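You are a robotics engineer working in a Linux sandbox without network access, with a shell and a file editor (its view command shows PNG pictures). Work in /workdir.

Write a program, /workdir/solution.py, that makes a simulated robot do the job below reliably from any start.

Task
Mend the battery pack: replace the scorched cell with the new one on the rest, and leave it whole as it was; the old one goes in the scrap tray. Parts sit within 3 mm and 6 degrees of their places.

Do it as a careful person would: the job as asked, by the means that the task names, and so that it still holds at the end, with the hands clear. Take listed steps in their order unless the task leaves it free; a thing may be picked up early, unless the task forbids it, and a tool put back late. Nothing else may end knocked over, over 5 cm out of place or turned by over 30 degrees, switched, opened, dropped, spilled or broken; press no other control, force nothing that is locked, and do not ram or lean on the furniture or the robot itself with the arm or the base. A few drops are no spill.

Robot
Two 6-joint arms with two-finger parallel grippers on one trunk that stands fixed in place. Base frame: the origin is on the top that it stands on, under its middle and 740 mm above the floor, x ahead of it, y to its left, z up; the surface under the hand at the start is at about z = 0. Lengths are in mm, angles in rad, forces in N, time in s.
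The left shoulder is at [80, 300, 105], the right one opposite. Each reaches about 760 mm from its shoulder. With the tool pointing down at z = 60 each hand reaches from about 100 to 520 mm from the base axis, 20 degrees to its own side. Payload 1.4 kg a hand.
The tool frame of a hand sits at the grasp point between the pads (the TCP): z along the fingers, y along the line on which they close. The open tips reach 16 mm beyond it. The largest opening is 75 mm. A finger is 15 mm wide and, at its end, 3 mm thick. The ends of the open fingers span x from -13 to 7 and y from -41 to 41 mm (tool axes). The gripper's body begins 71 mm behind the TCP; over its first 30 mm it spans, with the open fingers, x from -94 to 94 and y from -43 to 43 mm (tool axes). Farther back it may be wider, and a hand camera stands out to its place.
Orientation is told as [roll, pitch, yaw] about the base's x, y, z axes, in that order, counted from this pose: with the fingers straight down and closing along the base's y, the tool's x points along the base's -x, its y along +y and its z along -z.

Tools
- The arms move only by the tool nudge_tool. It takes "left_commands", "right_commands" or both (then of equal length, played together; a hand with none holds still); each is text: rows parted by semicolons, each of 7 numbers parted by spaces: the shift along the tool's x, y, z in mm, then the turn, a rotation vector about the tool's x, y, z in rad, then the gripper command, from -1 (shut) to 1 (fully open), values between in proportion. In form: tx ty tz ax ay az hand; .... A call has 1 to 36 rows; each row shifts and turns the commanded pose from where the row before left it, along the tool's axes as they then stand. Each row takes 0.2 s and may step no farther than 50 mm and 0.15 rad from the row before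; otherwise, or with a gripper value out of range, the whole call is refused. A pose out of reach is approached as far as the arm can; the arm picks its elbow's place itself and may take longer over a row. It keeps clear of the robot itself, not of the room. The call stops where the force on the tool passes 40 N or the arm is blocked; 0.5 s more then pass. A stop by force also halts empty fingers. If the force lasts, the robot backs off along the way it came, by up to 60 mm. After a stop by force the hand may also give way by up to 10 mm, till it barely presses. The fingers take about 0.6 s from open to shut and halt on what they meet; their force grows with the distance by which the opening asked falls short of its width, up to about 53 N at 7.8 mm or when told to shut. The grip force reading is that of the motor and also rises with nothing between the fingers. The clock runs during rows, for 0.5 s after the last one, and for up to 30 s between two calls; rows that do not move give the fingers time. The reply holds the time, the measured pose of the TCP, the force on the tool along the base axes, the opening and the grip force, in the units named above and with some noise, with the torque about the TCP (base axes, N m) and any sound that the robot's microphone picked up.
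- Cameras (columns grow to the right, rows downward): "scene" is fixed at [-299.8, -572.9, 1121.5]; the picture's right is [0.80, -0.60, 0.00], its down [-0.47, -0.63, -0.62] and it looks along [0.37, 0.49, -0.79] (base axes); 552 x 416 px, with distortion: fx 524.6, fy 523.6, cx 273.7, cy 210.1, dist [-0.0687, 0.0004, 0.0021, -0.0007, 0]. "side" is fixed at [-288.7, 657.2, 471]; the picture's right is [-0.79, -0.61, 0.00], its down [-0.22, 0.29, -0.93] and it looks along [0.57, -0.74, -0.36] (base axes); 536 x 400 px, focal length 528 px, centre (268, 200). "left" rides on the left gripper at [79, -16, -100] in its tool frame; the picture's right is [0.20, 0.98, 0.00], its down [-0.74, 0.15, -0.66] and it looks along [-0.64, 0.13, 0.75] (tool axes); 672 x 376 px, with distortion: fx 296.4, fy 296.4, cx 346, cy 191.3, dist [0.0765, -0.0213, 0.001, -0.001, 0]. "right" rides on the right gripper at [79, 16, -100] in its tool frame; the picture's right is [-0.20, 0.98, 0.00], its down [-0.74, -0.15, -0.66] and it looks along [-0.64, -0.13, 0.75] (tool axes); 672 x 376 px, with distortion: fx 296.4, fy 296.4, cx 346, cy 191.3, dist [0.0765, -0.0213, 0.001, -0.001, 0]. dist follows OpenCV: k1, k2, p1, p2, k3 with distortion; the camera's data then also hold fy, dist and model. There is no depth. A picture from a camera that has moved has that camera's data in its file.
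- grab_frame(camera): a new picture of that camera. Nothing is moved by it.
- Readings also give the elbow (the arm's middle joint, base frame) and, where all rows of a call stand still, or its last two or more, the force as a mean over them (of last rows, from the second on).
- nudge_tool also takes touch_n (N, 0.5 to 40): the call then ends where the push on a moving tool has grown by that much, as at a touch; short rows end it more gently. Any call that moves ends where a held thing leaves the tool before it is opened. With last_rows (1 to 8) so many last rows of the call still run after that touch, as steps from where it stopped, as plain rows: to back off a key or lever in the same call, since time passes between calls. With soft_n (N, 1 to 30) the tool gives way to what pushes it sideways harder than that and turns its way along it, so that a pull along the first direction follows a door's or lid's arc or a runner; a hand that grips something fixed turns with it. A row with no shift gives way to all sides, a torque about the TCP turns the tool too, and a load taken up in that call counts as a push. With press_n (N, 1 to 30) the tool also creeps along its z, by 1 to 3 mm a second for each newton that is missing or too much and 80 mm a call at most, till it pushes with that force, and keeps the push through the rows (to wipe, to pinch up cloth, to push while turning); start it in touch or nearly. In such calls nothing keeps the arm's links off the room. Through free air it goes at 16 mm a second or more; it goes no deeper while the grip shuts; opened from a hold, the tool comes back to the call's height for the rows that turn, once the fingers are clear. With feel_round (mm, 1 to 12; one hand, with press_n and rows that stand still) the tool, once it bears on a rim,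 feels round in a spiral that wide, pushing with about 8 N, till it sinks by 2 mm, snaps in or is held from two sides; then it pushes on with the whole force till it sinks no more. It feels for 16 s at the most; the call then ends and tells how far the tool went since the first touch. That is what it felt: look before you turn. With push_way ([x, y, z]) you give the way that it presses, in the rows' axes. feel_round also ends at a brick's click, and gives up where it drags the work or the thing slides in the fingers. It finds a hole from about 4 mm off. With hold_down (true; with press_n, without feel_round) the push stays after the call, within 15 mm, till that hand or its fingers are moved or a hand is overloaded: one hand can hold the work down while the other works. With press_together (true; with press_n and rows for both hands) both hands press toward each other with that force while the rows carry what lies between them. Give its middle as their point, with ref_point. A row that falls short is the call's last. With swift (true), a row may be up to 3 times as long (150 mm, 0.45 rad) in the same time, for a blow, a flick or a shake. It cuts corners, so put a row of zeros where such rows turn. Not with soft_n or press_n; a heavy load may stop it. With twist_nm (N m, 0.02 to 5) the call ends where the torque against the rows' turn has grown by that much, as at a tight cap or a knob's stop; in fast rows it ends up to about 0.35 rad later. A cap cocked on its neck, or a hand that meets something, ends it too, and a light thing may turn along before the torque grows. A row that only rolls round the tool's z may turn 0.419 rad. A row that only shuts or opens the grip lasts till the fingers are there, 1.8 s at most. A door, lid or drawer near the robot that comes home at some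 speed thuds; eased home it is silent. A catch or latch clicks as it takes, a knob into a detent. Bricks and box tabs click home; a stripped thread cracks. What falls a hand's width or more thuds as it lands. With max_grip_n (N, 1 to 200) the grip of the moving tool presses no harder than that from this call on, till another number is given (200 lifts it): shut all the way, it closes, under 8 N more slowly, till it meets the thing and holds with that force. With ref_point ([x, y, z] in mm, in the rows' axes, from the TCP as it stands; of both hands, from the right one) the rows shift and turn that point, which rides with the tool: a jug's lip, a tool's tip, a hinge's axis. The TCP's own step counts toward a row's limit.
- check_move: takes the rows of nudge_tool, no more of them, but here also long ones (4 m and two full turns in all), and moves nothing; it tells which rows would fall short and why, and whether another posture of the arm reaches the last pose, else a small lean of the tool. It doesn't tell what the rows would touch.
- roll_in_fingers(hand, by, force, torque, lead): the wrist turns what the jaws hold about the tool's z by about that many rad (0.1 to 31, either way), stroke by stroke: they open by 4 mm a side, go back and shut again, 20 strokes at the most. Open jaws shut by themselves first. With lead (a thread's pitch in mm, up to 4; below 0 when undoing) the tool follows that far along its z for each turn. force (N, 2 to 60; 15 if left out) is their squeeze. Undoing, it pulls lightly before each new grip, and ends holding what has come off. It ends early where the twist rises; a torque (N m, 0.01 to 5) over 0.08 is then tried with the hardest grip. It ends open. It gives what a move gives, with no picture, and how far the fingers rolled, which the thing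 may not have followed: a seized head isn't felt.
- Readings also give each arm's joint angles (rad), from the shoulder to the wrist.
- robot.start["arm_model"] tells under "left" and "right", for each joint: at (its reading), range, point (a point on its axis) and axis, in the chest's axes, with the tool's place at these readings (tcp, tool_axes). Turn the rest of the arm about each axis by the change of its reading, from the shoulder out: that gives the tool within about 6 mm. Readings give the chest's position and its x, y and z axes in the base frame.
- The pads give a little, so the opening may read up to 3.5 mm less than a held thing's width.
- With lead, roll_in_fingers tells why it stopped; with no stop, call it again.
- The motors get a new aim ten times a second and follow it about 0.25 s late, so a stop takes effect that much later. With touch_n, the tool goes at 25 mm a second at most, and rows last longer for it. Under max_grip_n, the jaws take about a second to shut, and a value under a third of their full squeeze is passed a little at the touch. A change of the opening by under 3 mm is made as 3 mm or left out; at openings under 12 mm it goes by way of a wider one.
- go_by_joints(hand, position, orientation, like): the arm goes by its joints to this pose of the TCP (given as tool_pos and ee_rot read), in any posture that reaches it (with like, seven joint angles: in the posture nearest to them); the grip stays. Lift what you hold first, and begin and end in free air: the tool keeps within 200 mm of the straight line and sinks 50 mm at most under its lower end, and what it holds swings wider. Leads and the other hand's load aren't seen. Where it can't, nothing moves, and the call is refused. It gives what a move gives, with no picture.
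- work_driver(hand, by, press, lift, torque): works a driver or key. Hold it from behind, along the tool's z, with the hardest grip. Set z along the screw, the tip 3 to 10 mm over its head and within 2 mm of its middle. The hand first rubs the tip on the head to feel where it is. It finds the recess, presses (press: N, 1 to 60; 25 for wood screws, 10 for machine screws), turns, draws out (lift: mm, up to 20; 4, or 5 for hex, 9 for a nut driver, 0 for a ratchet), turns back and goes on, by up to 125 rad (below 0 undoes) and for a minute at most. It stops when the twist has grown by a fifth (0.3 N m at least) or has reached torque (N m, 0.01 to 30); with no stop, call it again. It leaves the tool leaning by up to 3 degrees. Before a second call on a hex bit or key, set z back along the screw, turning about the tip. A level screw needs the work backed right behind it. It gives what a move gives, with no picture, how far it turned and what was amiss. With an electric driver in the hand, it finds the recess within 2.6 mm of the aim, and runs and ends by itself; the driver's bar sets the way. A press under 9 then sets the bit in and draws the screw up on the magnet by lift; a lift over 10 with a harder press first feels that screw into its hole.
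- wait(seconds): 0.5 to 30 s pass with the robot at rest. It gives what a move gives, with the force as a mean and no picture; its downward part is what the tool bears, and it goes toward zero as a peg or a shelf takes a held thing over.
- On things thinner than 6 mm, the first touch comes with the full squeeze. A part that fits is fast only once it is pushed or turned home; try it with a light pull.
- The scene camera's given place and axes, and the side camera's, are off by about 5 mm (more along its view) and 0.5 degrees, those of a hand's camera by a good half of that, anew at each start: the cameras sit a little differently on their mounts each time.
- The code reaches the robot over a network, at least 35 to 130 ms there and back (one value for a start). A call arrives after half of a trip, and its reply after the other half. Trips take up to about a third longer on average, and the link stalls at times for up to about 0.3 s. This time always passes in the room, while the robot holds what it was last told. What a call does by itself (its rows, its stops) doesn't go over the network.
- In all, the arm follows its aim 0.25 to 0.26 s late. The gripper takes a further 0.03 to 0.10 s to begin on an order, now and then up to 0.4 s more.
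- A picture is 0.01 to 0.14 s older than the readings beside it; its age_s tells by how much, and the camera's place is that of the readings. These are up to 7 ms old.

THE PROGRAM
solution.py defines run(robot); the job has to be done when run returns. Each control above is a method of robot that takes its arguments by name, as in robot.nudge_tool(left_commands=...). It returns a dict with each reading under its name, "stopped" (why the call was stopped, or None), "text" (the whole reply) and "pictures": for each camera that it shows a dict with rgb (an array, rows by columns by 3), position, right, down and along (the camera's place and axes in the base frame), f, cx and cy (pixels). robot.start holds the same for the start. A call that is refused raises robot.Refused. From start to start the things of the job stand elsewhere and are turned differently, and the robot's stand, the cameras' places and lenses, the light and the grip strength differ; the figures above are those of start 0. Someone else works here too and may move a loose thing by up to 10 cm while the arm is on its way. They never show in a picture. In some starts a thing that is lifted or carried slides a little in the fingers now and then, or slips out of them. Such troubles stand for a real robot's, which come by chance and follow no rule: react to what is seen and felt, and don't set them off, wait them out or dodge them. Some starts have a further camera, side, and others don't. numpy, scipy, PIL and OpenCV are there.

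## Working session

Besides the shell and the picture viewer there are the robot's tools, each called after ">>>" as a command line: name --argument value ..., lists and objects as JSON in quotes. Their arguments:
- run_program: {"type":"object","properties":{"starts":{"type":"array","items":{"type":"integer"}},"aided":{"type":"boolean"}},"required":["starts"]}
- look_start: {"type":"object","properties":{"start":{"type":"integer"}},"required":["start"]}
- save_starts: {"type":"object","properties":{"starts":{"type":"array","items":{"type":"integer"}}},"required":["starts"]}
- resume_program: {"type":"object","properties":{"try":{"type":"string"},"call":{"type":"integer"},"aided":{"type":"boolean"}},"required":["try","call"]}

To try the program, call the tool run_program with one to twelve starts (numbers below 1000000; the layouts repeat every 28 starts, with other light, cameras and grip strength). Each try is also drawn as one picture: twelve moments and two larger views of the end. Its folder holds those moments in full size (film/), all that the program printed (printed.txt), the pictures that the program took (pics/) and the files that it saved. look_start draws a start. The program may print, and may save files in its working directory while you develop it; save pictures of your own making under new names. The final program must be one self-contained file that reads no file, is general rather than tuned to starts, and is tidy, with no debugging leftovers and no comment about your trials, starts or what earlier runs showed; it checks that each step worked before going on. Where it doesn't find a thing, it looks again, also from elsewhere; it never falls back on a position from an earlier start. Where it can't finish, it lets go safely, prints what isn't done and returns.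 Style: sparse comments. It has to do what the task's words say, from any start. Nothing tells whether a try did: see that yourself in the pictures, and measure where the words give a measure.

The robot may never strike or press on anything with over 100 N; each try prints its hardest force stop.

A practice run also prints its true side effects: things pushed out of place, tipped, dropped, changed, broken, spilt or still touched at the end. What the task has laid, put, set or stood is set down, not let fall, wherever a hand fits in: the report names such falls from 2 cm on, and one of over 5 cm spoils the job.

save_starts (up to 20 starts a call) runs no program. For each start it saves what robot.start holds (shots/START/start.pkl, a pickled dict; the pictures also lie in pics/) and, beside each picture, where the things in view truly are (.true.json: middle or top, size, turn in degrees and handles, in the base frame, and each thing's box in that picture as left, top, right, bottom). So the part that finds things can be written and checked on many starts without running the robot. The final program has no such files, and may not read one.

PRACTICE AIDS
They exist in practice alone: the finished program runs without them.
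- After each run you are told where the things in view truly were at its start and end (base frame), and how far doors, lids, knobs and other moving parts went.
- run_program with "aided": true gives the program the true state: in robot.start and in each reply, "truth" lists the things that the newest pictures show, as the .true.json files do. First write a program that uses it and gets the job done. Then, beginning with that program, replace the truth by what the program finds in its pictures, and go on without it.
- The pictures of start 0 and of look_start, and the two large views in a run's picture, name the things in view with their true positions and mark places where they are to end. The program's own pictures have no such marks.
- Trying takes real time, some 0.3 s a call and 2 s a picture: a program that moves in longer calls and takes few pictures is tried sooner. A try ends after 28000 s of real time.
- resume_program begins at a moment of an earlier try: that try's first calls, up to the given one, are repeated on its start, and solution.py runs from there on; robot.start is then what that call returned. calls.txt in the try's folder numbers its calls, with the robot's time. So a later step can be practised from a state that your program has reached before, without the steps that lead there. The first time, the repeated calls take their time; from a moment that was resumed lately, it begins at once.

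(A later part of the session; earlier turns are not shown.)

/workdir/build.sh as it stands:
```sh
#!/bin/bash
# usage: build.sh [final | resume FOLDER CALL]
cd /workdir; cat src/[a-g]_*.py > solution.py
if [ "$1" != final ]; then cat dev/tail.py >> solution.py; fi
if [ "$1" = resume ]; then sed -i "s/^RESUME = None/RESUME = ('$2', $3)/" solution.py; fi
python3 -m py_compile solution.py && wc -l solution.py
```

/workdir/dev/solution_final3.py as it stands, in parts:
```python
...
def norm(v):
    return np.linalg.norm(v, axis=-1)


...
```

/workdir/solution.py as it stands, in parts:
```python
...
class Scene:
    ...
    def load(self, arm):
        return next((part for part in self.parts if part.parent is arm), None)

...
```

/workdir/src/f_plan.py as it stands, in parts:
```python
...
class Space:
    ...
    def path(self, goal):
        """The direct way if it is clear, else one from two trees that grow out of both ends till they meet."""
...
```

>>> run_program --starts '[2063,2091,2060]'

```text
start 2063: the program ran to its end; ended at 557 s after 294 calls; force stops 0; side effects: none; picture: runs/047_start2063/film.png
truly, at the start (base frame, mm): battery shell middle [307.0, 163.0, 8.0], turned -79.0 degrees; cell middle [358.0, 389.0, 9.0], turned 51.0 degrees; battery lid middle [300.0, 162.0, 15.0], turned -79.0 degrees; lid clip middle [282.0, 264.0, 15.0], turned -79.0 degrees; lid clip middle [319.0, 59.0, 15.0], turned -79.0 degrees; scrap tray top [172.0, 12.0, 4.0], turned -155.0 degrees; rest middle [516.0, 346.0, 7.0], turned -135.0 degrees; scrap tray middle [172.0, 12.0, 14.0], turned -155.0 degrees; leaflet middle [545.0, 10.0, 133.0], turned -134.0 degrees; orange keycap middle [674.0, 559.0, 12.0], turned -135.0 degrees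; red keycap middle [633.0, 600.0, 12.0], turned -135.0 degrees
truly, at the end (base frame, mm): battery shell middle [306.0, 163.0, 8.0], turned -80.0 degrees; cell middle [306.0, 128.0, 12.0], turned -79.0 degrees; battery lid middle [300.0, 162.0, 15.0], turned -79.0 degrees; lid clip middle [281.0, 265.0, 15.0], turned -79.0 degrees; lid clip middle [319.0, 60.0, 15.0], turned -80.0 degrees; scorched cell middle [174.0, 13.0, 13.0], turned -124.0 degrees; scrap tray top [172.0, 12.0, 4.0], turned -155.0 degrees
The pack is mended.

start 2091: the program ran to its end; ended at 548 s after 282 calls; force stops 0; side effects: none; picture: runs/047_start2091/film.png
truly, at the start (base frame, mm): battery shell middle [307.0, 163.0, 8.0], turned -79.0 degrees; cell middle [358.0, 389.0, 9.0], turned 51.0 degrees; battery lid middle [300.0, 162.0, 15.0], turned -79.0 degrees; lid clip middle [282.0, 264.0, 15.0], turned -79.0 degrees; lid clip middle [319.0, 59.0, 15.0], turned -79.0 degrees; scrap tray top [172.0, 12.0, 4.0], turned -155.0 degrees; rest middle [516.0, 346.0, 7.0], turned -135.0 degrees; scrap tray middle [172.0, 12.0, 14.0], turned -155.0 degrees; leaflet middle [545.0, 10.0, 133.0], turned -134.0 degrees; orange keycap middle [674.0, 559.0, 12.0], turned -135.0 degrees; red keycap middle [633.0, 600.0, 12.0], turned -135.0 degrees
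truly, at the end (base frame, mm): battery shell middle [306.0, 163.0, 8.0], turned -80.0 degrees; cell middle [305.0, 128.0, 12.0], turned -80.0 degrees; battery lid middle [299.0, 162.0, 15.0], turned -80.0 degrees; lid clip middle [281.0, 264.0, 15.0], turned -79.0 degrees; lid clip middle [318.0, 60.0, 15.0], turned -80.0 degrees; scorched cell middle [174.0, 10.0, 13.0], turned -65.0 degrees; scrap tray top [172.0, 12.0, 4.0], turned -155.0 degrees
The pack is mended.

start 2060: the program ran to its end; ended at 587 s after 300 calls; force stops 0; side effects: none; picture: runs/047_start2060/film.png
truly, at the start (base frame, mm): battery shell middle [430.0, -180.0, 8.0], turned -113.0 degrees; cell middle [296.0, -38.0, 9.0], turned 8.0 degrees; battery lid middle [424.0, -178.0, 15.0], turned -113.0 degrees; lid clip middle [466.0, -82.0, 15.0], turned -113.0 degrees; lid clip middle [383.0, -273.0, 15.0], turned -113.0 degrees; scrap tray top [211.0, -339.0, 4.0], turned 111.0 degrees; orange keycap middle [331.0, 322.0, 12.0], turned -90.0 degrees; thumb nut middle [390.0, 380.0, 12.0], turned 0.0 degrees; switch plate middle [450.0, 380.0, 16.0], turned -90.0 degrees; keycap board middle [365.0, 380.0, 7.0], turned -90.0 degrees; purple keycap middle [331.0, 380.0, 12.0], turned -90.0 degrees; red keycap middle [273.0, 322.0, 12.0], turned -90.0 degrees; blue keycap middle [273.0, 380.0, 12.0], turned -90.0 degrees; green keycap middle [331.0, 438.0, 12.0], turned -90.0 degrees; scrap tray middle [211.0, -339.0, 14.0], turned 111.0 degrees; leaflet middle [636.0, -181.0, 133.0], turned -92.0 degrees
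truly, at the end (base frame, mm): battery shell middle [428.0, -180.0, 8.0], turned -113.0 degrees; cell middle [408.0, -209.0, 12.0], turned -113.0 degrees; battery lid middle [423.0, -177.0, 15.0], turned -113.0 degrees; lid clip middle [463.0, -81.0, 15.0], turned -113.0 degrees; lid clip middle [382.0, -273.0, 15.0], turned -113.0 degrees; scorched cell middle [207.0, -339.0, 13.0], turned -101.0 degrees; scrap tray top [211.0, -339.0, 4.0], turned 111.0 degrees; red keycap middle [273.0, 322.0, 12.0], turned -90.0 degrees; blue keycap middle [273.0, 380.0, 12.0], turned -90.0 degrees; orange keycap middle [331.0, 322.0, 12.0], turned -90.0 degrees; scrap tray middle [211.0, -339.0, 14.0], turned 111.0 degrees
Could not put in the new cell this time: the new cell is not where it was.
Could not put on the lid this time: the lid has moved.
The pack is mended.
```

```bash
cd /workdir && python3 - <<'E'
import json,glob
for s in range(28):
    z=set()
    for f in glob.glob('shots/%d/**/*.true.json'%s,recursive=True):
        d=json.load(open(f)); L=d if isinstance(d,list) else d.get('things',d)
        for t in L:
            if isinstance(t,dict) and t.get('name') in('cell','rest') and 'middle' in t: z.add((t['name'],tuple(round(v) for v in t['middle'])))
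    print(s,sorted(z))
E
cat dev/check.py; ./build.sh final; awk 'length>120' solution.py | wc -l
```

```text
0 []
1 []
2 []
3 []
4 []
5 []
6 []
7 []
8 []
9 []
10 []
11 []
12 []
13 []
14 []
15 []
16 []
17 []
18 []
19 []
20 []
21 []
22 []
23 []
24 []
25 []
26 []
27 []
import sys,numpy as np
# per line: start | shell x y yaw | lid x y z yaw | clip | clip | cell | scorched x y | tray x y yaw
for l in sys.stdin:
    if not l.strip(): continue
    p=[[float(v) for v in f.split()] for f in l.split('|')]; sx,sy,sa=p[1]
    def rel(q,o=(sx,sy),a=sa): c,s=np.cos(np.radians(a)),np.sin(np.radians(a)); dx,dy=q[0]-o[0],q[1]-o[1]; return np.array([dx*c+dy*s,-dx*s+dy*c])
    out=[]
    for q,xs,z in zip(p[2:6],([0],[-104,104],[-104,104],[-103.5,-34.5,34.5,103.5]),(15,15,15,12)):
        r=rel(q); out.append('%.1f mm %.0f deg'%(min(np.linalg.norm([r[0]-x,r[1]+6.6,q[2]-z]) for x in xs),abs((q[3]-sa+180)%360-180)))
    print(int(p[0][0]),'lid, clips, cell:',out,'scrap in tray at',rel(p[6],p[7][:2],p[7][2]).round())
1938 solution.py
0
```

```bash
cd /workdir && cp solution.py dev/solution_final4.py; ls shots | head -40 | tr '\n' ' '; ls shots/* | head -12; f=$(find shots -name '*.true.json' | head -1); head -c 700 $f
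```

```text
0 1 10 11 12 13 14 15 16 17 18 19 2 20 21 22 23 24 25 26 27 3 4 5 6 7 8 9 shots/0:
pics
start.pkl

shots/1:
pics
start.pkl

shots/10:
pics
start.pkl

{"time_s": 0.0, "things": [{"name": "battery shell", "centre": [251.0, -122.0, 8.0], "size": [296.0, 47.0, 16.0], "yaw": -3.0, "tilt": 0, "foot_top_z": [0.0, 16.0], "box": [266, 281, 307, 340]}, {"name": "cell", "centre": [179.0, 66.0, 9.0], "size": [65.0, 18.0, 18.0], "yaw": -69.0, "tilt": 0, "foot_top_z": [0.0, 18.0], "box": [139, 308, 182, 328]}, {"name": "battery lid", "centre": [250.0, -128.0, 15.0], "size": [296.0, 34.0, 19.0], "yaw": -3.0, "tilt": 0, "foot_top_z": [6.0, 25.0], "box": [269, 260, 307, 336]}, {"name": "lid clip", "centre": [146.0, -122.0, 15.0], "size": [18.0, 41.0, 26.0], "yaw": -3.0, "tilt": 0, "foot_top_z": [2.0, 28.0], "box": [277, 306, 306, 328]}, {"name": "lid clip
```

>>> run_program --starts '[3000,3001,3002,3003,3004,3005,3006,3007,3008,3009,3010,3011]'

```text
start 3000: the program ran to its end; ended at 656 s after 317 calls; force stops 0; side effects: none; picture: runs/048_start3000/film.png
truly, at the start (base frame, mm): battery shell middle [304.0, -145.0, 8.0], turned -73.0 degrees; cell middle [433.0, 94.0, 9.0], turned 151.0 degrees; battery lid middle [298.0, -147.0, 15.0], turned -73.0 degrees; lid clip middle [267.0, -48.0, 15.0], turned -73.0 degrees; lid clip middle [329.0, -246.0, 15.0], turned -73.0 degrees; scrap tray top [333.0, -389.0, 4.0], turned 152.0 degrees; orange keycap middle [331.0, 322.0, 12.0], turned -90.0 degrees; thumb nut middle [390.0, 380.0, 12.0], turned 0.0 degrees; switch plate middle [450.0, 380.0, 16.0], turned -90.0 degrees; keycap board middle [365.0, 380.0, 7.0], turned -90.0 degrees; purple keycap middle [331.0, 380.0, 12.0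], turned -90.0 degrees; scrap tray middle [333.0, -389.0, 14.0], turned 152.0 degrees; leaflet middle [586.0, -301.0, 133.0], turned -102.0 degrees; green keycap middle [331.0, 438.0, 12.0], turned -90.0 degrees; yellow keycap middle [273.0, 438.0, 12.0], turned -90.0 degrees; rest middle [370.0, 60.0, 7.0], turned -90.0 degrees
truly, at the end (base frame, mm): battery shell middle [302.0, -144.0, 8.0], turned -72.0 degrees; cell middle [306.0, -179.0, 12.0], turned -72.0 degrees; battery lid middle [295.0, -145.0, 15.0], turned -72.0 degrees; lid clip middle [264.0, -46.0, 15.0], turned -73.0 degrees; lid clip middle [327.0, -245.0, 15.0], turned -73.0 degrees; scorched cell middle [330.0, -392.0, 13.0], turned -119.0 degrees; scrap tray top [333.0, -389.0, 4.0], turned 152.0 degrees; scrap tray middle [333.0, -389.0, 14.0], turned 152.0 degrees; yellow keycap middle [273.0, 438.0, 12.0], turned -90.0 degrees
The pack is mended.

start 3001: the program ran to its end; ended at 596 s after 309 calls; force stops 0; side effects: none; picture: runs/048_start3001/film.png
truly, at the start (base frame, mm): battery shell middle [377.0, 227.0, 8.0], turned -178.0 degrees; cell middle [561.0, 416.0, 9.0], turned -73.0 degrees; battery lid middle [377.0, 233.0, 15.0], turned -178.0 degrees; lid clip middle [481.0, 236.0, 15.0], turned -178.0 degrees; lid clip middle [273.0, 230.0, 15.0], turned -178.0 degrees; scrap tray top [218.0, 37.0, 4.0], turned -98.0 degrees; rest middle [516.0, 346.0, 7.0], turned -135.0 degrees; leaflet middle [509.0, 11.0, 133.0], turned -133.0 degrees; scrap tray middle [218.0, 37.0, 14.0], turned -98.0 degrees; red keycap middle [633.0, 600.0, 12.0], turned -135.0 degrees
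truly, at the end (base frame, mm): battery shell middle [375.0, 227.0, 8.0], turned -178.0 degrees; cell middle [340.0, 233.0, 12.0], turned -178.0 degrees; battery lid middle [376.0, 234.0, 15.0], turned -179.0 degrees; lid clip middle [479.0, 237.0, 15.0], turned -179.0 degrees; lid clip middle [271.0, 231.0, 15.0], turned -179.0 degrees; scorched cell middle [216.0, 33.0, 13.0], turned 81.0 degrees; scrap tray top [218.0, 37.0, 4.0], turned -98.0 degrees
The pack is mended.

start 3002: the program ran to its end; ended at 602 s after 304 calls; force stops 0; side effects: none; picture: runs/048_start3002/film.png
truly, at the start (base frame, mm): battery shell middle [250.0, -195.0, 8.0], turned -87.0 degrees; cell middle [236.0, 154.0, 9.0], turned -81.0 degrees; battery lid middle [243.0, -195.0, 15.0], turned -87.0 degrees; lid clip middle [237.0, -91.0, 15.0], turned -87.0 degrees; lid clip middle [249.0, -299.0, 15.0], turned -87.0 degrees; scrap tray top [369.0, -66.0, 4.0], turned 4.0 degrees; rest middle [320.0, 210.0, 7.0], turned -90.0 degrees; orange keycap middle [281.0, 472.0, 12.0], turned -90.0 degrees; scrap tray middle [369.0, -66.0, 14.0], turned 4.0 degrees; switch plate middle [400.0, 530.0, 16.0], turned -90.0 degrees; thumb nut middle [340.0, 530.0, 12.0], turned 0.0 degrees; red keycap middle [223.0, 472.0, 12.0], turned -90.0 degrees; keycap board middle [315.0, 530.0, 7.0], turned -90.0 degrees; purple keycap middle [281.0, 530.0, 12.0], turned -90.0 degrees; blue keycap middle [223.0, 530.0, 12.0], turned -90.0 degrees; leaflet middle [591.0, -34.0, 133.0], turned -89.0 degrees
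truly, at the end (base frame, mm): battery shell middle [247.0, -194.0, 8.0], turned -86.0 degrees; cell middle [242.0, -229.0, 12.0], turned -86.0 degrees; battery lid middle [240.0, -193.0, 15.0], turned -86.0 degrees; lid clip middle [234.0, -90.0, 15.0], turned -87.0 degrees; lid clip middle [247.0, -298.0, 15.0], turned -86.0 degrees; scorched cell middle [371.0, -62.0, 13.0], turned -176.0 degrees; scrap tray top [369.0, -66.0, 4.0], turned 4.0 degrees
Could not put on the lid this time: the lid did not go on.
The pack is mended.

start 3003: the program ran to its end; ended at 622 s after 329 calls; force stops 0; side effects: none; picture: runs/048_start3003/film.png
truly, at the start (base frame, mm): battery shell middle [374.0, 198.0, 8.0], turned -173.0 degrees; cell middle [617.0, 374.0, 9.0], turned -77.0 degrees; battery lid middle [374.0, 204.0, 15.0], turned -173.0 degrees; lid clip middle [477.0, 216.0, 15.0], turned -173.0 degrees; lid clip middle [270.0, 192.0, 15.0], turned -173.0 degrees; scrap tray top [152.0, 39.0, 4.0], turned 167.0 degrees; rest middle [516.0, 346.0, 7.0], turned -135.0 degrees; leaflet middle [533.0, -3.0, 133.0], turned -138.0 degrees; scrap tray middle [152.0, 39.0, 14.0], turned 167.0 degrees; orange keycap middle [674.0, 559.0, 12.0], turned -135.0 degrees; red keycap middle [633.0, 600.0, 12.0], turned -135.0 degrees
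truly, at the end (base frame, mm): battery shell middle [374.0, 201.0, 8.0], turned -173.0 degrees; cell middle [339.0, 203.0, 12.0], turned -173.0 degrees; battery lid middle [374.0, 207.0, 15.0], turned -173.0 degrees; lid clip middle [477.0, 220.0, 15.0], turned -172.0 degrees; lid clip middle [270.0, 194.0, 15.0], turned -172.0 degrees; scorched cell middle [149.0, 35.0, 13.0], turned 46.0 degrees; scrap tray top [152.0, 39.0, 4.0], turned 167.0 degrees
Could not put in the new cell this time: the new cell is not home.
Could not put on a clip this time: the clip has moved.
The pack is mended.

start 3004: the program ran to its end; ended at 585 s after 300 calls; force stops 0; side effects: none; picture: runs/048_start3004/film.png
truly, at the start (base frame, mm): battery shell middle [467.0, 37.0, 8.0], turned -89.0 degrees; cell middle [435.0, 239.0, 9.0], turned 60.0 degrees; battery lid middle [460.0, 37.0, 15.0], turned -89.0 degrees; lid clip middle [459.0, 141.0, 15.0], turned -89.0 degrees; lid clip middle [462.0, -67.0, 15.0], turned -89.0 degrees; scrap tray top [357.0, -220.0, 4.0], turned 33.0 degrees; scrap tray middle [357.0, -220.0, 14.0], turned 33.0 degrees; rest middle [370.0, 160.0, 7.0], turned -90.0 degrees; orange keycap middle [331.0, 422.0, 12.0], turned -90.0 degrees; red keycap middle [273.0, 422.0, 12.0], turned -90.0 degrees; thumb nut middle [390.0, 480.0, 12.0], turned 0.0 degrees; switch plate middle [450.0, 480.0, 16.0], turned -90.0 degrees; keycap board middle [365.0, 480.0, 7.0], turned -90.0 degrees; purple keycap middle [331.0, 480.0, 12.0], turned -90.0 degrees; blue keycap middle [273.0, 480.0, 12.0], turned -90.0 degrees; yellow keycap middle [273.0, 538.0, 12.0], turned -90.0 degrees
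truly, at the end (base frame, mm): battery shell middle [464.0, 34.0, 8.0], turned -89.0 degrees; battery lid middle [457.0, 34.0, 15.0], turned -89.0 degrees; lid clip middle [455.0, 138.0, 15.0], turned -90.0 degrees; lid clip middle [459.0, -70.0, 15.0], turned -89.0 degrees; scorched cell middle [358.0, -220.0, 13.0], turned -177.0 degrees; scrap tray top [357.0, -220.0, 4.0], turned 33.0 degrees; scrap tray middle [357.0, -220.0, 14.0], turned 33.0 degrees; red keycap middle [273.0, 422.0, 12.0], turned -90.0 degrees
Could not put on a clip this time: the clip has moved.
Could not put on a clip this time: the clip has to be reached another way.
The pack is mended.

start 3005: the program ran to its end; ended at 631 s after 318 calls; force stops 0; side effects: none; picture: runs/048_start3005/film.png
truly, at the start (base frame, mm): battery shell middle [358.0, -49.0, 8.0], turned -47.0 degrees; cell middle [166.0, -139.0, 9.0], turned -74.0 degrees; battery lid middle [353.0, -54.0, 15.0], turned -47.0 degrees; lid clip middle [283.0, 23.0, 15.0], turned -47.0 degrees; lid clip middle [424.0, -130.0, 15.0], turned -47.0 degrees; scrap tray top [278.0, -229.0, 4.0], turned -83.0 degrees; scrap tray middle [278.0, -229.0, 14.0], turned -83.0 degrees; leaflet middle [499.0, 37.0, 133.0], turned -46.0 degrees; rest middle [78.0, 92.0, 7.0], turned -45.0 degrees; switch plate middle [-92.0, 375.0, 16.0], turned -45.0 degrees
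truly, at the end (base frame, mm): battery shell middle [357.0, -49.0, 8.0], turned -47.0 degrees; cell middle [375.0, -78.0, 12.0], turned -47.0 degrees; battery lid middle [352.0, -53.0, 15.0], turned -47.0 degrees; lid clip middle [281.0, 23.0, 15.0], turned -48.0 degrees; lid clip middle [422.0, -130.0, 15.0], turned -47.0 degrees; scorched cell middle [280.0, -232.0, 13.0], turned 128.0 degrees; scrap tray top [278.0, -229.0, 4.0], turned -83.0 degrees; scrap tray middle [278.0, -229.0, 14.0], turned -83.0 degrees
Could not take off a clip this time: the left hand lost its load.
Could not put in the new cell this time: the new cell has moved.
The pack is mended.

start 3006: the program ran to its end; ended at 632 s after 304 calls; force stops 0; side effects: none; picture: runs/048_start3006/film.png
truly, at the start (base frame, mm): battery shell middle [308.0, -137.0, 8.0], turned -119.0 degrees; cell middle [324.0, 131.0, 9.0], turned -133.0 degrees; battery lid middle [302.0, -134.0, 15.0], turned -119.0 degrees; lid clip middle [352.0, -43.0, 15.0], turned -119.0 degrees; lid clip middle [252.0, -225.0, 15.0], turned -119.0 degrees; scrap tray top [325.0, -386.0, 4.0], turned -90.0 degrees; scrap tray middle [325.0, -386.0, 14.0], turned -90.0 degrees; orange keycap middle [331.0, 422.0, 12.0], turned -90.0 degrees; red keycap middle [273.0, 422.0, 12.0], turned -90.0 degrees; thumb nut middle [390.0, 480.0, 12.0], turned 0.0 degrees; switch plate middle [450.0, 480.0, 16.0], turned -90.0 degrees; keycap board middle [365.0, 480.0, 7.0], turned -90.0 degrees; purple keycap middle [331.0, 480.0, 12.0], turned -90.0 degrees; leaflet middle [584.0, -147.0, 133.0], turned -81.0 degrees; rest middle [226.0, 154.0, 7.0], turned -124.0 degrees; keypad case middle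 [350.0, 720.0, 15.0], turned -90.0 degrees
truly, at the end (base frame, mm): battery shell middle [306.0, -137.0, 8.0], turned -119.0 degrees; cell middle [283.0, -165.0, 12.0], turned -119.0 degrees; battery lid middle [300.0, -133.0, 15.0], turned -119.0 degrees; lid clip middle [351.0, -43.0, 15.0], turned -119.0 degrees; lid clip middle [250.0, -225.0, 15.0], turned -119.0 degrees; scorched cell middle [322.0, -385.0, 13.0], turned 61.0 degrees; scrap tray top [325.0, -386.0, 4.0], turned -90.0 degrees; red keycap middle [273.0, 422.0, 12.0], turned -90.0 degrees
The pack is mended.

start 3007: the program ran to its end; ended at 767 s after 364 calls; force stops 0; side effects: none; picture: runs/048_start3007/film.png
truly, at the start (base frame, mm): battery shell middle [415.0, 174.0, 8.0], turned -66.0 degrees; cell middle [189.0, 244.0, 9.0], turned 92.0 degrees; battery lid middle [409.0, 172.0, 15.0], turned -66.0 degrees; lid clip middle [366.0, 266.0, 15.0], turned -66.0 degrees; lid clip middle [452.0, 77.0, 15.0], turned -66.0 degrees; scrap tray top [454.0, -89.0, 4.0], turned -103.0 degrees; rest middle [370.0, 460.0, 7.0], turned -90.0 degrees; leaflet middle [629.0, 238.0, 133.0], turned -90.0 degrees; scrap tray middle [454.0, -89.0, 14.0], turned -103.0 degrees
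truly, at the end (base frame, mm): battery shell middle [413.0, 173.0, 8.0], turned -66.0 degrees; cell middle [420.0, 139.0, 12.0], turned -66.0 degrees; battery lid middle [407.0, 169.0, 15.0], turned -66.0 degrees; lid clip middle [364.0, 265.0, 15.0], turned -66.0 degrees; lid clip middle [450.0, 75.0, 15.0], turned 114.0 degrees; scorched cell middle [459.0, -88.0, 13.0], turned -72.0 degrees; scrap tray top [456.0, -88.0, 4.0], turned -103.0 degrees
Could not put on a clip this time: the clip has moved.
The pack is mended.

start 3008: the program ran to its end; ended at 618 s after 318 calls; force stops 0; side effects: none; picture: runs/048_start3008/film.png
truly, at the start (base frame, mm): battery shell middle [417.0, -17.0, 8.0], turned -119.0 degrees; cell middle [518.0, 329.0, 9.0], turned -139.0 degrees; battery lid middle [411.0, -14.0, 15.0], turned -119.0 degrees; lid clip middle [462.0, 77.0, 15.0], turned -119.0 degrees; lid clip middle [361.0, -105.0, 15.0], turned -119.0 degrees; scrap tray top [388.0, -283.0, 4.0], turned -65.0 degrees; scrap tray middle [388.0, -283.0, 14.0], turned -65.0 degrees; rest middle [370.0, 260.0, 7.0], turned -90.0 degrees; orange keycap middle [331.0, 522.0, 12.0], turned -90.0 degrees; switch plate middle [450.0, 580.0, 16.0], turned -90.0 degrees; keycap board middle [365.0, 580.0, 7.0], turned -90.0 degrees; leaflet middle [635.0, -27.0, 133.0], turned -92.0 degrees; yellow keycap middle [273.0, 638.0, 12.0], turned -90.0 degrees
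truly, at the end (base frame, mm): battery shell middle [413.0, -12.0, 8.0], turned -119.0 degrees; cell middle [391.0, -39.0, 12.0], turned -119.0 degrees; battery lid middle [407.0, -9.0, 15.0], turned -119.0 degrees; lid clip middle [457.0, 82.0, 15.0], turned -119.0 degrees; lid clip middle [358.0, -100.0, 15.0], turned -119.0 degrees; scorched cell middle [386.0, -279.0, 13.0], turned -95.0 degrees; scrap tray top [388.0, -283.0, 4.0], turned -65.0 degrees; rest middle [370.0, 260.0, 7.0], turned -90.0 degrees; scrap tray middle [388.0, -283.0, 14.0], turned -65.0 degrees
Could not put in the new cell this time: the new cell is not where it was.
Could not put on the lid this time: the right hand lost its load.
The pack is mended.

start 3009: the program ran to its end; ended at 621 s after 315 calls; force stops 0; side effects: none; picture: runs/048_start3009/film.png
truly, at the start (base frame, mm): battery shell middle [373.0, 203.0, 8.0], turned -170.0 degrees; cell middle [440.0, 405.0, 9.0], turned -48.0 degrees; battery lid middle [372.0, 209.0, 15.0], turned -170.0 degrees; lid clip middle [475.0, 227.0, 15.0], turned -170.0 degrees; lid clip middle [270.0, 192.0, 15.0], turned -170.0 degrees; scrap tray top [152.0, 71.0, 4.0], turned -87.0 degrees; rest middle [516.0, 346.0, 7.0], turned -135.0 degrees; leaflet middle [520.0, 2.0, 133.0], turned -140.0 degrees; scrap tray middle [152.0, 71.0, 14.0], turned -87.0 degrees
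truly, at the end (base frame, mm): battery shell middle [373.0, 203.0, 8.0], turned -171.0 degrees; cell middle [338.0, 203.0, 12.0], turned -171.0 degrees; battery lid middle [372.0, 209.0, 15.0], turned -171.0 degrees; lid clip middle [474.0, 226.0, 15.0], turned -171.0 degrees; lid clip middle [269.0, 192.0, 15.0], turned -171.0 degrees; scorched cell middle [151.0, 72.0, 13.0], turned 33.0 degrees; scrap tray top [152.0, 71.0, 4.0], turned -87.0 degrees
Could not put on the lid this time: the lid did not go on.
Could not put on a clip this time: the clip is not where it was.
The pack is mended.

start 3010: the program ran to its end; ended at 723 s after 369 calls; force stops 0; side effects: none; picture: runs/048_start3010/film.png
truly, at the start (base frame, mm): battery shell middle [280.0, -103.0, 8.0], turned -13.0 degrees; cell middle [150.0, 136.0, 9.0], turned 162.0 degrees; battery lid middle [278.0, -110.0, 15.0], turned -13.0 degrees; lid clip middle [177.0, -86.0, 15.0], turned -13.0 degrees; lid clip middle [380.0, -133.0, 15.0], turned -13.0 degrees; scrap tray top [473.0, -271.0, 4.0], turned -24.0 degrees; scrap tray middle [473.0, -271.0, 14.0], turned -24.0 degrees; leaflet middle [457.0, 55.0, 133.0], turned -42.0 degrees; rest middle [78.0, 92.0, 7.0], turned -45.0 degrees
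truly, at the end (base frame, mm): battery shell middle [280.0, -105.0, 8.0], turned -13.0 degrees; cell middle [312.0, -120.0, 12.0], turned -13.0 degrees; battery lid middle [279.0, -111.0, 15.0], turned -13.0 degrees; lid clip middle [177.0, -88.0, 15.0], turned -13.0 degrees; lid clip middle [380.0, -135.0, 15.0], turned -13.0 degrees; scorched cell middle [475.0, -271.0, 13.0], turned 65.0 degrees; scrap tray top [473.0, -271.0, 4.0], turned -24.0 degrees
Could not put in the new cell this time: the left hand lost its load.
Could not put in the new cell this time: no grasp takes the new cell to its place.
The pack is mended.

start 3011: the program ran to its end; ended at 729 s after 345 calls; force stops 0; side effects: none; picture: runs/048_start3011/film.png
truly, at the start (base frame, mm): battery shell middle [276.0, -232.0, 8.0], turned -114.0 degrees; cell middle [279.0, -13.0, 9.0], turned 153.0 degrees; battery lid middle [270.0, -229.0, 15.0], turned -114.0 degrees; lid clip middle [312.0, -134.0, 15.0], turned -114.0 degrees; lid clip middle [228.0, -324.0, 15.0], turned -114.0 degrees; scrap tray top [354.0, -490.0, 4.0], turned -106.0 degrees; orange keycap middle [331.0, 322.0, 12.0], turned -90.0 degrees; thumb nut middle [390.0, 380.0, 12.0], turned 0.0 degrees; switch plate middle [450.0, 380.0, 16.0], turned -90.0 degrees; keycap board middle [365.0, 380.0, 7.0], turned -90.0 degrees; purple keycap middle [331.0, 380.0, 12.0], turned -90.0 degrees; leaflet middle [548.0, -220.0, 133.0], turned -89.0 degrees; red keycap middle [273.0, 322.0, 12.0], turned -90.0 degrees; blue keycap middle [273.0, 380.0, 12.0], turned -90.0 degrees; green keycap middle [331.0, 438.0, 12.0], turned -90.0 degrees; yellow keycap middle [273.0, 438.0, 12.0],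 turned -90.0 degrees
truly, at the end (base frame, mm): battery shell middle [274.0, -233.0, 8.0], turned -114.0 degrees; cell middle [254.0, -262.0, 12.0], turned -114.0 degrees; battery lid middle [268.0, -230.0, 15.0], turned -114.0 degrees; lid clip middle [310.0, -135.0, 15.0], turned -114.0 degrees; lid clip middle [226.0, -325.0, 15.0], turned -113.0 degrees; scorched cell middle [355.0, -493.0, 13.0], turned -135.0 degrees; red keycap middle [273.0, 322.0, 12.0], turned -90.0 degrees; blue keycap middle [273.0, 380.0, 12.0], turned -90.0 degrees; orange keycap middle [331.0, 322.0, 12.0], turned -90.0 degrees
Could not put in the new cell this time: the new cell is not where it was.
Could not put in the new cell this time: the new cell is not home.
Could not press the new cell home this time: the new cell is not home.
Could not put on the lid this time: the lid is not where it was.
The pack is mended.
```

```bash
cd /workdir && python3 dev/check.py <<'E'
3000|302 -144 -72|295 -145 15 -72|264 -46 15 -73|327 -245 15 -73|306 -179 12 -72|330 -392|333 -389 152
3001|375 227 -178|376 234 15 -179|479 237 15 -179|271 231 15 -179|340 233 12 -178|216 33|218 37 -98
3002|247 -194 -86|240 -193 15 -86|234 -90 15 -87|247 -298 15 -86|242 -229 12 -86|371 -62|369 -66 4
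3003|374 201 -173|374 207 15 -173|477 220 15 -172|270 194 15 -172|339 203 12 -173|149 35|152 39 167
3004|464 34 -89|457 34 15 -89|455 138 15 -90|459 -70 15 -89|0 0 0 0|358 -220|357 -220 33
3005|357 -49 -47|352 -53 15 -47|281 23 15 -48|422 -130 15 -47|375 -78 12 -47|280 -232|278 -229 -83
3006|306 -137 -119|300 -133 15 -119|351 -43 15 -119|250 -225 15 -119|283 -165 12 -119|322 -385|325 -386 -90
3007|413 173 -66|407 169 15 -66|364 265 15 -66|450 75 15 114|420 139 12 -66|459 -88|456 -88 -103
3008|413 -12 -119|407 -9 15 -119|457 82 15 -119|358 -100 15 -119|391 -39 12 -119|386 -279|388 -283 -65
3009|373 203 -171|372 209 15 -171|474 226 15 -171|269 192 15 -171|338 203 12 -171|151 72|152 71 -87
3010|280 -105 -13|279 -111 15 -13|177 -88 15 -13|380 -135 15 -13|312 -120 12 -13|475 -271|473 -271 -24
3011|274 -233 -114|268 -230 15 -114|310 -135 15 -114|226 -325 15 -113|254 -262 12 -114|355 -493|354 -490 -106
E
python3 - <<'E'
import json,glob
import numpy as np
for s in range(28):
    z={}
    for f in glob.glob('/workdir/shots/%d/pics/*.true.json'%s):
        for t in json.load(open(f))['things']:
            if t['name'] in('cell','rest'): z[t['name']]=(t['centre'],t['size'])
    print(s,z.get('cell',[0])[0],z.get('rest'), round(float(np.linalg.norm(np.subtract(z['cell'][0],z['rest'][0])))) if len(z)==2 else '')
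E
ls runs/048_start3007 runs/048_start3007/pics | head -20; ls runs/048_start3007/pics | wc -l; cut -c1-110 runs/048_start3007/calls.txt | tail -130 | head -20
```

```text
3000 lid, clips, cell: ['1.3 mm 0 deg', '1.2 mm 1 deg', '0.9 mm 1 deg', '0.4 mm 0 deg'] scrap in tray at [1. 4.]
3001 lid, clips, cell: ['1.3 mm 1 deg', '0.4 mm 1 deg', '1.0 mm 1 deg', '0.7 mm 0 deg'] scrap in tray at [ 4. -1.]
3002 lid, clips, cell: ['1.5 mm 0 deg', '1.1 mm 1 deg', '0.7 mm 0 deg', '0.8 mm 0 deg'] scrap in tray at [2. 4.]
3003 lid, clips, cell: ['1.0 mm 0 deg', '0.6 mm 1 deg', '0.9 mm 1 deg', '0.3 mm 0 deg'] scrap in tray at [2. 5.]
3004 lid, clips, cell: ['0.4 mm 0 deg', '0.6 mm 1 deg', '0.2 mm 0 deg', '458.2 mm 89 deg'] scrap in tray at [ 1. -1.]
3005 lid, clips, cell: ['0.5 mm 0 deg', '0.5 mm 1 deg', '1.2 mm 0 deg', '1.0 mm 0 deg'] scrap in tray at [3. 2.]
3006 lid, clips, cell: ['0.8 mm 0 deg', '0.4 mm 0 deg', '0.3 mm 0 deg', '1.1 mm 0 deg'] scrap in tray at [-1. -3.]
3007 lid, clips, cell: ['1.3 mm 0 deg', '0.7 mm 0 deg', '0.8 mm 180 deg', '1.0 mm 0 deg'] scrap in tray at [-1.  3.]
3008 lid, clips, cell: ['0.3 mm 0 deg', '0.7 mm 0 deg', '1.2 mm 0 deg', '0.5 mm 0 deg'] scrap in tray at [-4. -0.]
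3009 lid, clips, cell: ['0.5 mm 0 deg', '0.7 mm 0 deg', '1.3 mm 0 deg', '1.1 mm 0 deg'] scrap in tray at [-1. -1.]
3010 lid, clips, cell: ['0.6 mm 0 deg', '0.2 mm 0 deg', '0.2 mm 0 deg', '0.8 mm 0 deg'] scrap in tray at [2. 1.]
3011 lid, clips, cell: ['0.3 mm 0 deg', '0.4 mm 0 deg', '0.5 mm 1 deg', '0.2 mm 0 deg'] scrap in tray at [3. 2.]
0 [338.0, 193.0, 9.0] ([270.0, 260.0, 7.0], [80.0, 50.0, 14.0]) 95
1 [72.0, 129.0, 9.0] ([270.0, 260.0, 7.0], [80.0, 50.0, 14.0]) 237
2 [323.0, 219.0, 9.0] ([320.0, 110.0, 7.0], [80.0, 50.0, 14.0]) 109
3 [179.0, 66.0, 9.0] ([78.0, 92.0, 7.0], [80.0, 50.0, 14.0]) 104
4 [433.0, 94.0, 9.0] None 
5 [561.0, 416.0, 9.0] ([516.0, 346.0, 7.0], [80.0, 50.0, 14.0]) 83
6 [236.0, 154.0, 9.0] ([320.0, 210.0, 7.0], [80.0, 50.0, 14.0]) 101
7 [617.0, 374.0, 9.0] ([516.0, 346.0, 7.0], [80.0, 50.0, 14.0]) 105
8 [435.0, 239.0, 9.0] ([370.0, 160.0, 7.0], [80.0, 50.0, 14.0]) 102
9 [166.0, -139.0, 9.0] ([78.0, 92.0, 7.0], [80.0, 50.0, 14.0]) 247
10 [324.0, 131.0, 9.0] ([226.0, 154.0, 7.0], [80.0, 50.0, 14.0]) 101
11 [189.0, 244.0, 9.0] ([370.0, 460.0, 7.0], [80.0, 50.0, 14.0]) 282
12 [518.0, 329.0, 9.0] ([370.0, 260.0, 7.0], [80.0, 50.0, 14.0]) 163
13 [440.0, 405.0, 9.0] ([516.0, 346.0, 7.0], [80.0, 50.0, 14.0]) 96
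14 [150.0, 136.0, 9.0] ([78.0, 92.0, 7.0], [80.0, 50.0, 14.0]) 84
15 [279.0, -13.0, 9.0] ([370.0, 60.0, 7.0], [80.0, 50.0, 14.0]) 117
16 [296.0, -38.0, 9.0] None 
17 [305.0, 143.0, 9.0] ([370.0, 60.0, 7.0], [80.0, 50.0, 14.0]) 105
18 [426.0, 155.0, 9.0] ([370.0, 60.0, 7.0], [80.0, 50.0, 14.0]) 110
19 [358.0, 389.0, 9.0] ([516.0, 346.0, 7.0], [80.0, 50.0, 14.0]) 164
20 [253.0, 189.0, 12.0] ([290.0, 152.0, 7.0], [80.0, 50.0, 14.0]) 53
21 [653.0, -138.0, 9.0] None 
22 [436.0, -311.0, 9.0] None 
23 [409.0, 142.0, 15.0] ([397.0, 107.0, 7.0], [80.0, 50.0, 14.0]) 38
24 [360.0, -63.0, 9.0] ([320.0, 110.0, 7.0], [80.0, 50.0, 14.0]) 178
25 [288.0, 212.0, 9.0] ([370.0, 160.0, 7.0], [80.0, 50.0, 14.0]) 97
26 [508.0, 320.0, 9.0] ([370.0, 260.0, 7.0], [80.0, 50.0, 14.0]) 150
27 [366.0, 144.0, 9.0] ([370.0, 260.0, 7.0], [80.0, 50.0, 14.0]) 116
runs/048_start3007:
calls.txt
film
film.png
pics
printed.txt
solution.py

runs/048_start3007/pics:
000_left.json
000_left.png
000_right.json
000_right.png
000_scene.json
000_scene.png
000_side.json
000_side.png
008_left.json
008_left.png
010_left.json
170
235 527.5 s nudge_tool
236 529.5 s nudge_tool
237 529.6 s grab_frame
238 533.0 s nudge_tool
239 533.1 s grab_frame
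240 535.4 s nudge_tool
241 535.5 s grab_frame
242 536.8 s nudge_tool
243 537.8 s nudge_tool
244 538.7 s nudge_tool
245 540.0 s nudge_tool
246 542.0 s nudge_tool
247 542.9 s nudge_tool
248 544.5 s nudge_tool
249 546.5 s nudge_tool
250 553.4 s nudge_tool
251 553.5 s grab_frame
252 555.7 s nudge_tool
253 557.5 s nudge_tool
254 559.1 s nudge_tool
```

View /workdir/runs/048_start3007/film.png

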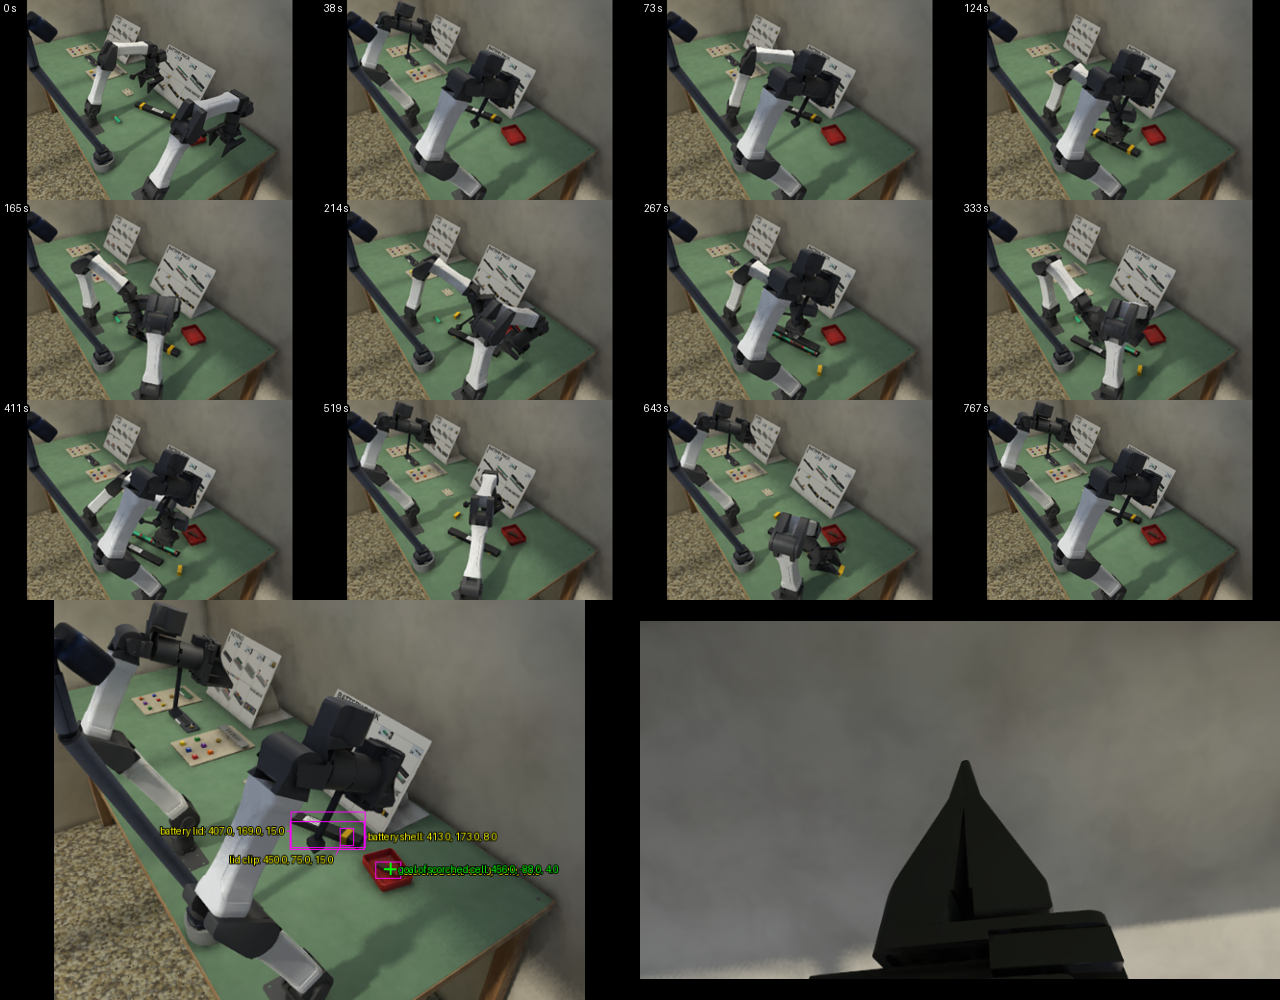

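```bash
cd /workdir && python3 - <<'E'
import glob,cv2,numpy as np,os
fs=[f for f in sorted(glob.glob('runs/048_start3007/pics/*.png')) if 228<=int(os.path.basename(f)[:3])<=320]
print(len(fs))
ims=[]
for f in fs[:24]:
    im=cv2.resize(cv2.imread(f),(400,224),interpolation=cv2.INTER_AREA); cv2.putText(im,os.path.basename(f)[:-4],(4,16),0,.5,(0,255,255),1); ims.append(im)
while len(ims)%4: ims.append(ims[0]*0)
cv2.imwrite('v/a.png',np.vstack([np.hstack(ims[i:i+4]) for i in range(0,len(ims),4)]))
E
```

```text
18
```

View /workdir/v/a.png

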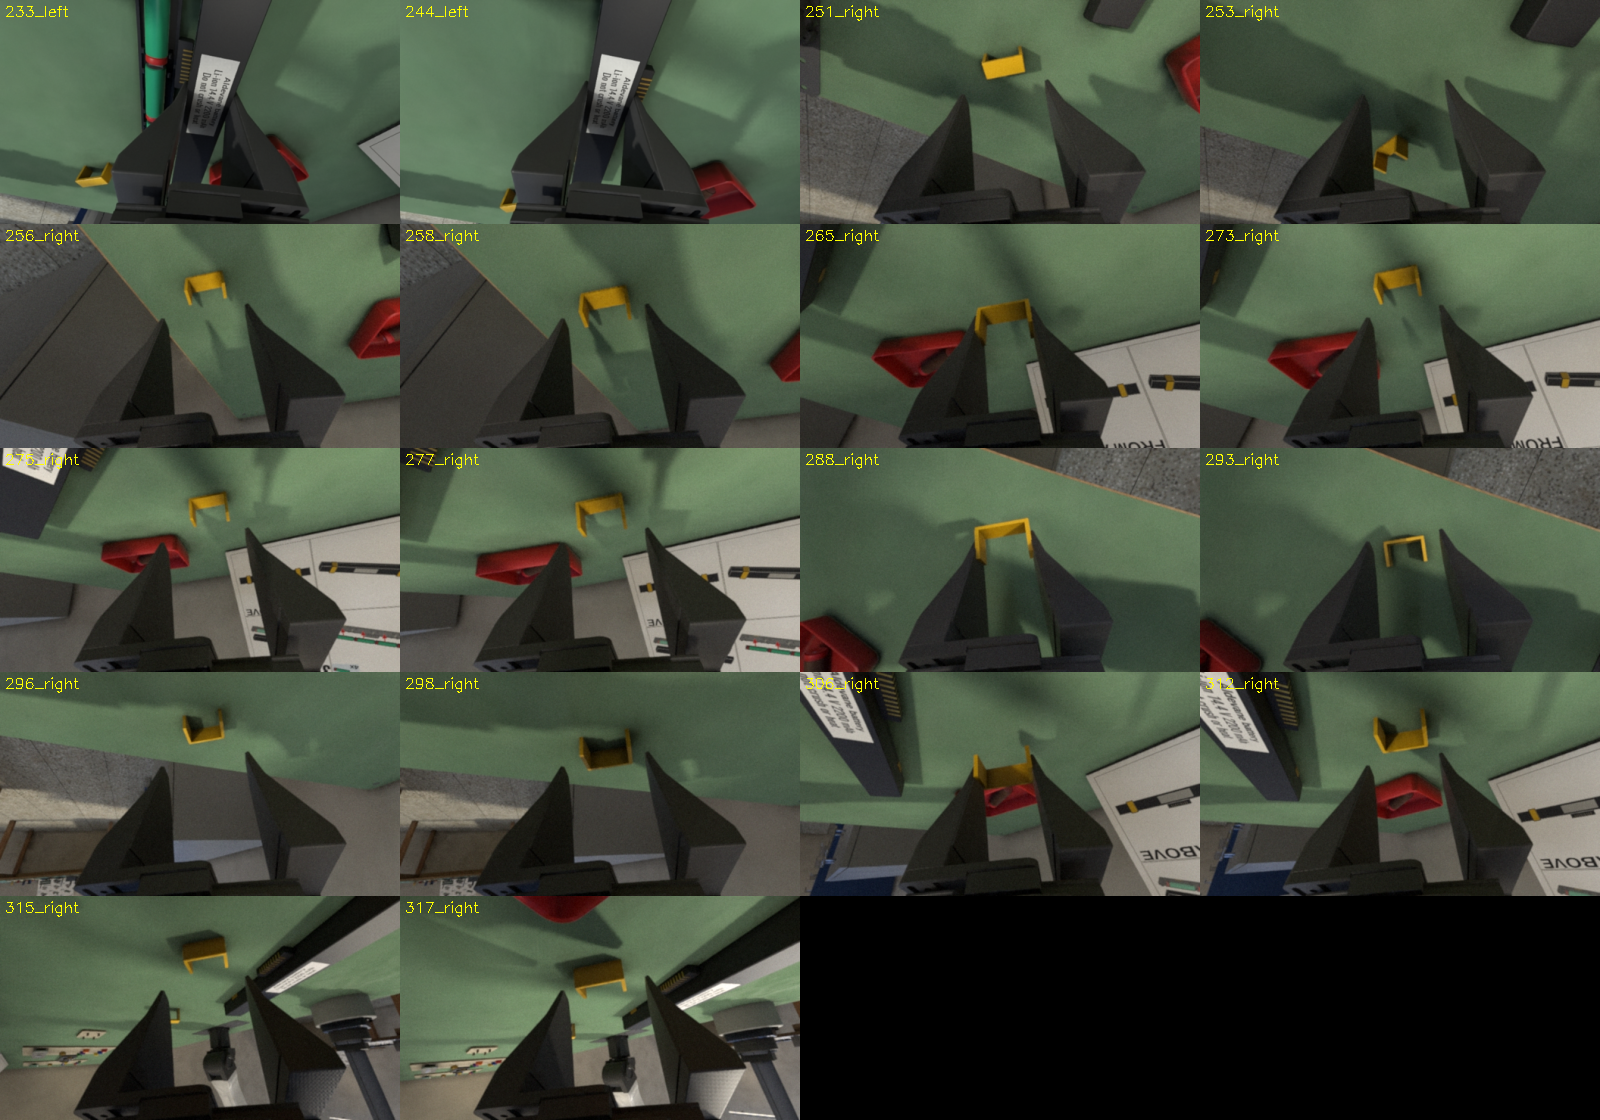

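```bash
cd /workdir && python3 - <<'E'
import glob,json,os,numpy as np
for f in sorted(glob.glob('runs/048_start3007/pics/*_right.json')):
    d=json.load(open(f)); n=int(os.path.basename(f)[:3])
    if n<30: continue
    R=np.array([d['right'],d['down'],d['along']]).T
    M=np.array([[-0.20,0.98,0],[-0.74,-0.15,-0.66],[-0.64,-0.13,0.75]]).T
    T=R@M.T; p=np.array(d['position'])-T@[79,16,-100]
    print(n,p.round(),'y heading %.0f'%np.degrees(np.arctan2(T[1,1],T[0,1])),'z',T[:,2].round(2))
E
```

```text
55 [271. -32. 112.] y heading 116 z [-0.15  0.48 -0.86]
57 [252.  -3.  56.] y heading 115 z [-0.15  0.48 -0.86]
80 [254. -19.  68.] y heading 114 z [-0.17  0.46 -0.87]
101 [ 313. -150.   94.] y heading 22 z [-0.16  0.51 -0.85]
103 [ 299. -120.   46.] y heading 23 z [-0.17  0.51 -0.84]
119 [ 263. -233.   61.] y heading 45 z [-0.33  0.38 -0.86]
124 [ 256. -233.   56.] y heading 45 z [-0.35  0.38 -0.85]
146 [227. -59. 120.] y heading 150 z [ 0.18  0.29 -0.94]
160 [284. -67. 100.] y heading 23 z [-0.11  0.41 -0.9 ]
162 [273. -46.  51.] y heading 23 z [-0.12  0.41 -0.9 ]
177 [455. -90.  71.] y heading 18 z [-0.08  0.42 -0.9 ]
183 [451. -90.  60.] y heading 18 z [-0.11  0.41 -0.9 ]
221 [238. -91. 118.] y heading 151 z [ 0.17  0.29 -0.94]
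251 [ 258. -223.   92.] y heading 45 z [ 0.04  0.03 -1.  ]
253 [ 257. -225.   42.] y heading 45 z [ 0.04  0.02 -1.  ]
256 [ 282. -319.   93.] y heading 80 z [ 0.16 -0.02 -0.99]
258 [ 289. -319.   48.] y heading 80 z [ 0.18 -0.02 -0.98]
265 [373.  62.  79.] y heading 80 z [ 0.17  0.03 -0.98]
273 [375.  63.  80.] y heading 80 z [ 0.18  0.05 -0.98]
275 [323.  70.  92.] y heading 80 z [ 0.53 -0.06 -0.85]
277 [356.  65.  63.] y heading 80 z [ 0.56 -0.04 -0.83]
288 [ 296. -298.   71.] y heading -149 z [ 0.37 -0.53 -0.76]
293 [ 289. -302.   70.] y heading -148 z [ 0.35 -0.56 -0.75]
296 [ 284. -278.   95.] y heading 32 z [ 0.25 -0.33 -0.91]
298 [ 293. -300.   45.] y heading 31 z [ 0.24 -0.35 -0.9 ]
306 [349.  45.  72.] y heading 54 z [ 0.35 -0.19 -0.92]
312 [350.  45.  61.] y heading 54 z [ 0.36 -0.21 -0.91]
315 [384.  17.  74.] y heading -127 z [-0.37  0.36 -0.86]
317 [369.  26.  40.] y heading -127 z [-0.4   0.35 -0.85]
327 [ 293. -296.   75.] y heading -148 z [ 0.37 -0.51 -0.78]
332 [ 294. -298.   73.] y heading -149 z [ 0.37 -0.53 -0.76]
334 [ 290. -286.  101.] y heading -148 z [ 0.2  -0.21 -0.96]
336 [ 297. -299.   50.] y heading -148 z [ 0.19 -0.22 -0.96]
341 [294. -97.  73.] y heading -157 z [ 0.15 -0.21 -0.97]
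343 [291. -97.  56.] y heading -157 z [ 0.14 -0.22 -0.97]
349 [293. -95.  30.] y heading -156 z [ 0.14 -0.21 -0.97]
406 [ 401. -114.  106.] y heading 121 z [ 0.29  0.19 -0.94]
```

```bash
cd /workdir && cat > dev/pm.py <<'E'
import glob,cv2,numpy as np,os,sys
run,a,b=sys.argv[1],int(sys.argv[2]),int(sys.argv[3])
fs=[f for f in sorted(glob.glob('/workdir/runs/%s/pics/*.png'%run)) if a<=int(os.path.basename(f)[:3])<=b]
ims=[]
for f in fs[:24]:
    im=cv2.resize(cv2.imread(f),(400,224),interpolation=cv2.INTER_AREA); cv2.putText(im,os.path.basename(f)[:-4],(4,16),0,.5,(0,255,255),1); ims.append(im)
while len(ims)%4: ims.append(ims[0]*0)
cv2.imwrite('/workdir/v/a.png',np.vstack([np.hstack(ims[i:i+4]) for i in range(0,len(ims),4)])); print(len(fs))
E
python3 dev/pm.py 048_start3004 140 225
```

```text
16
```

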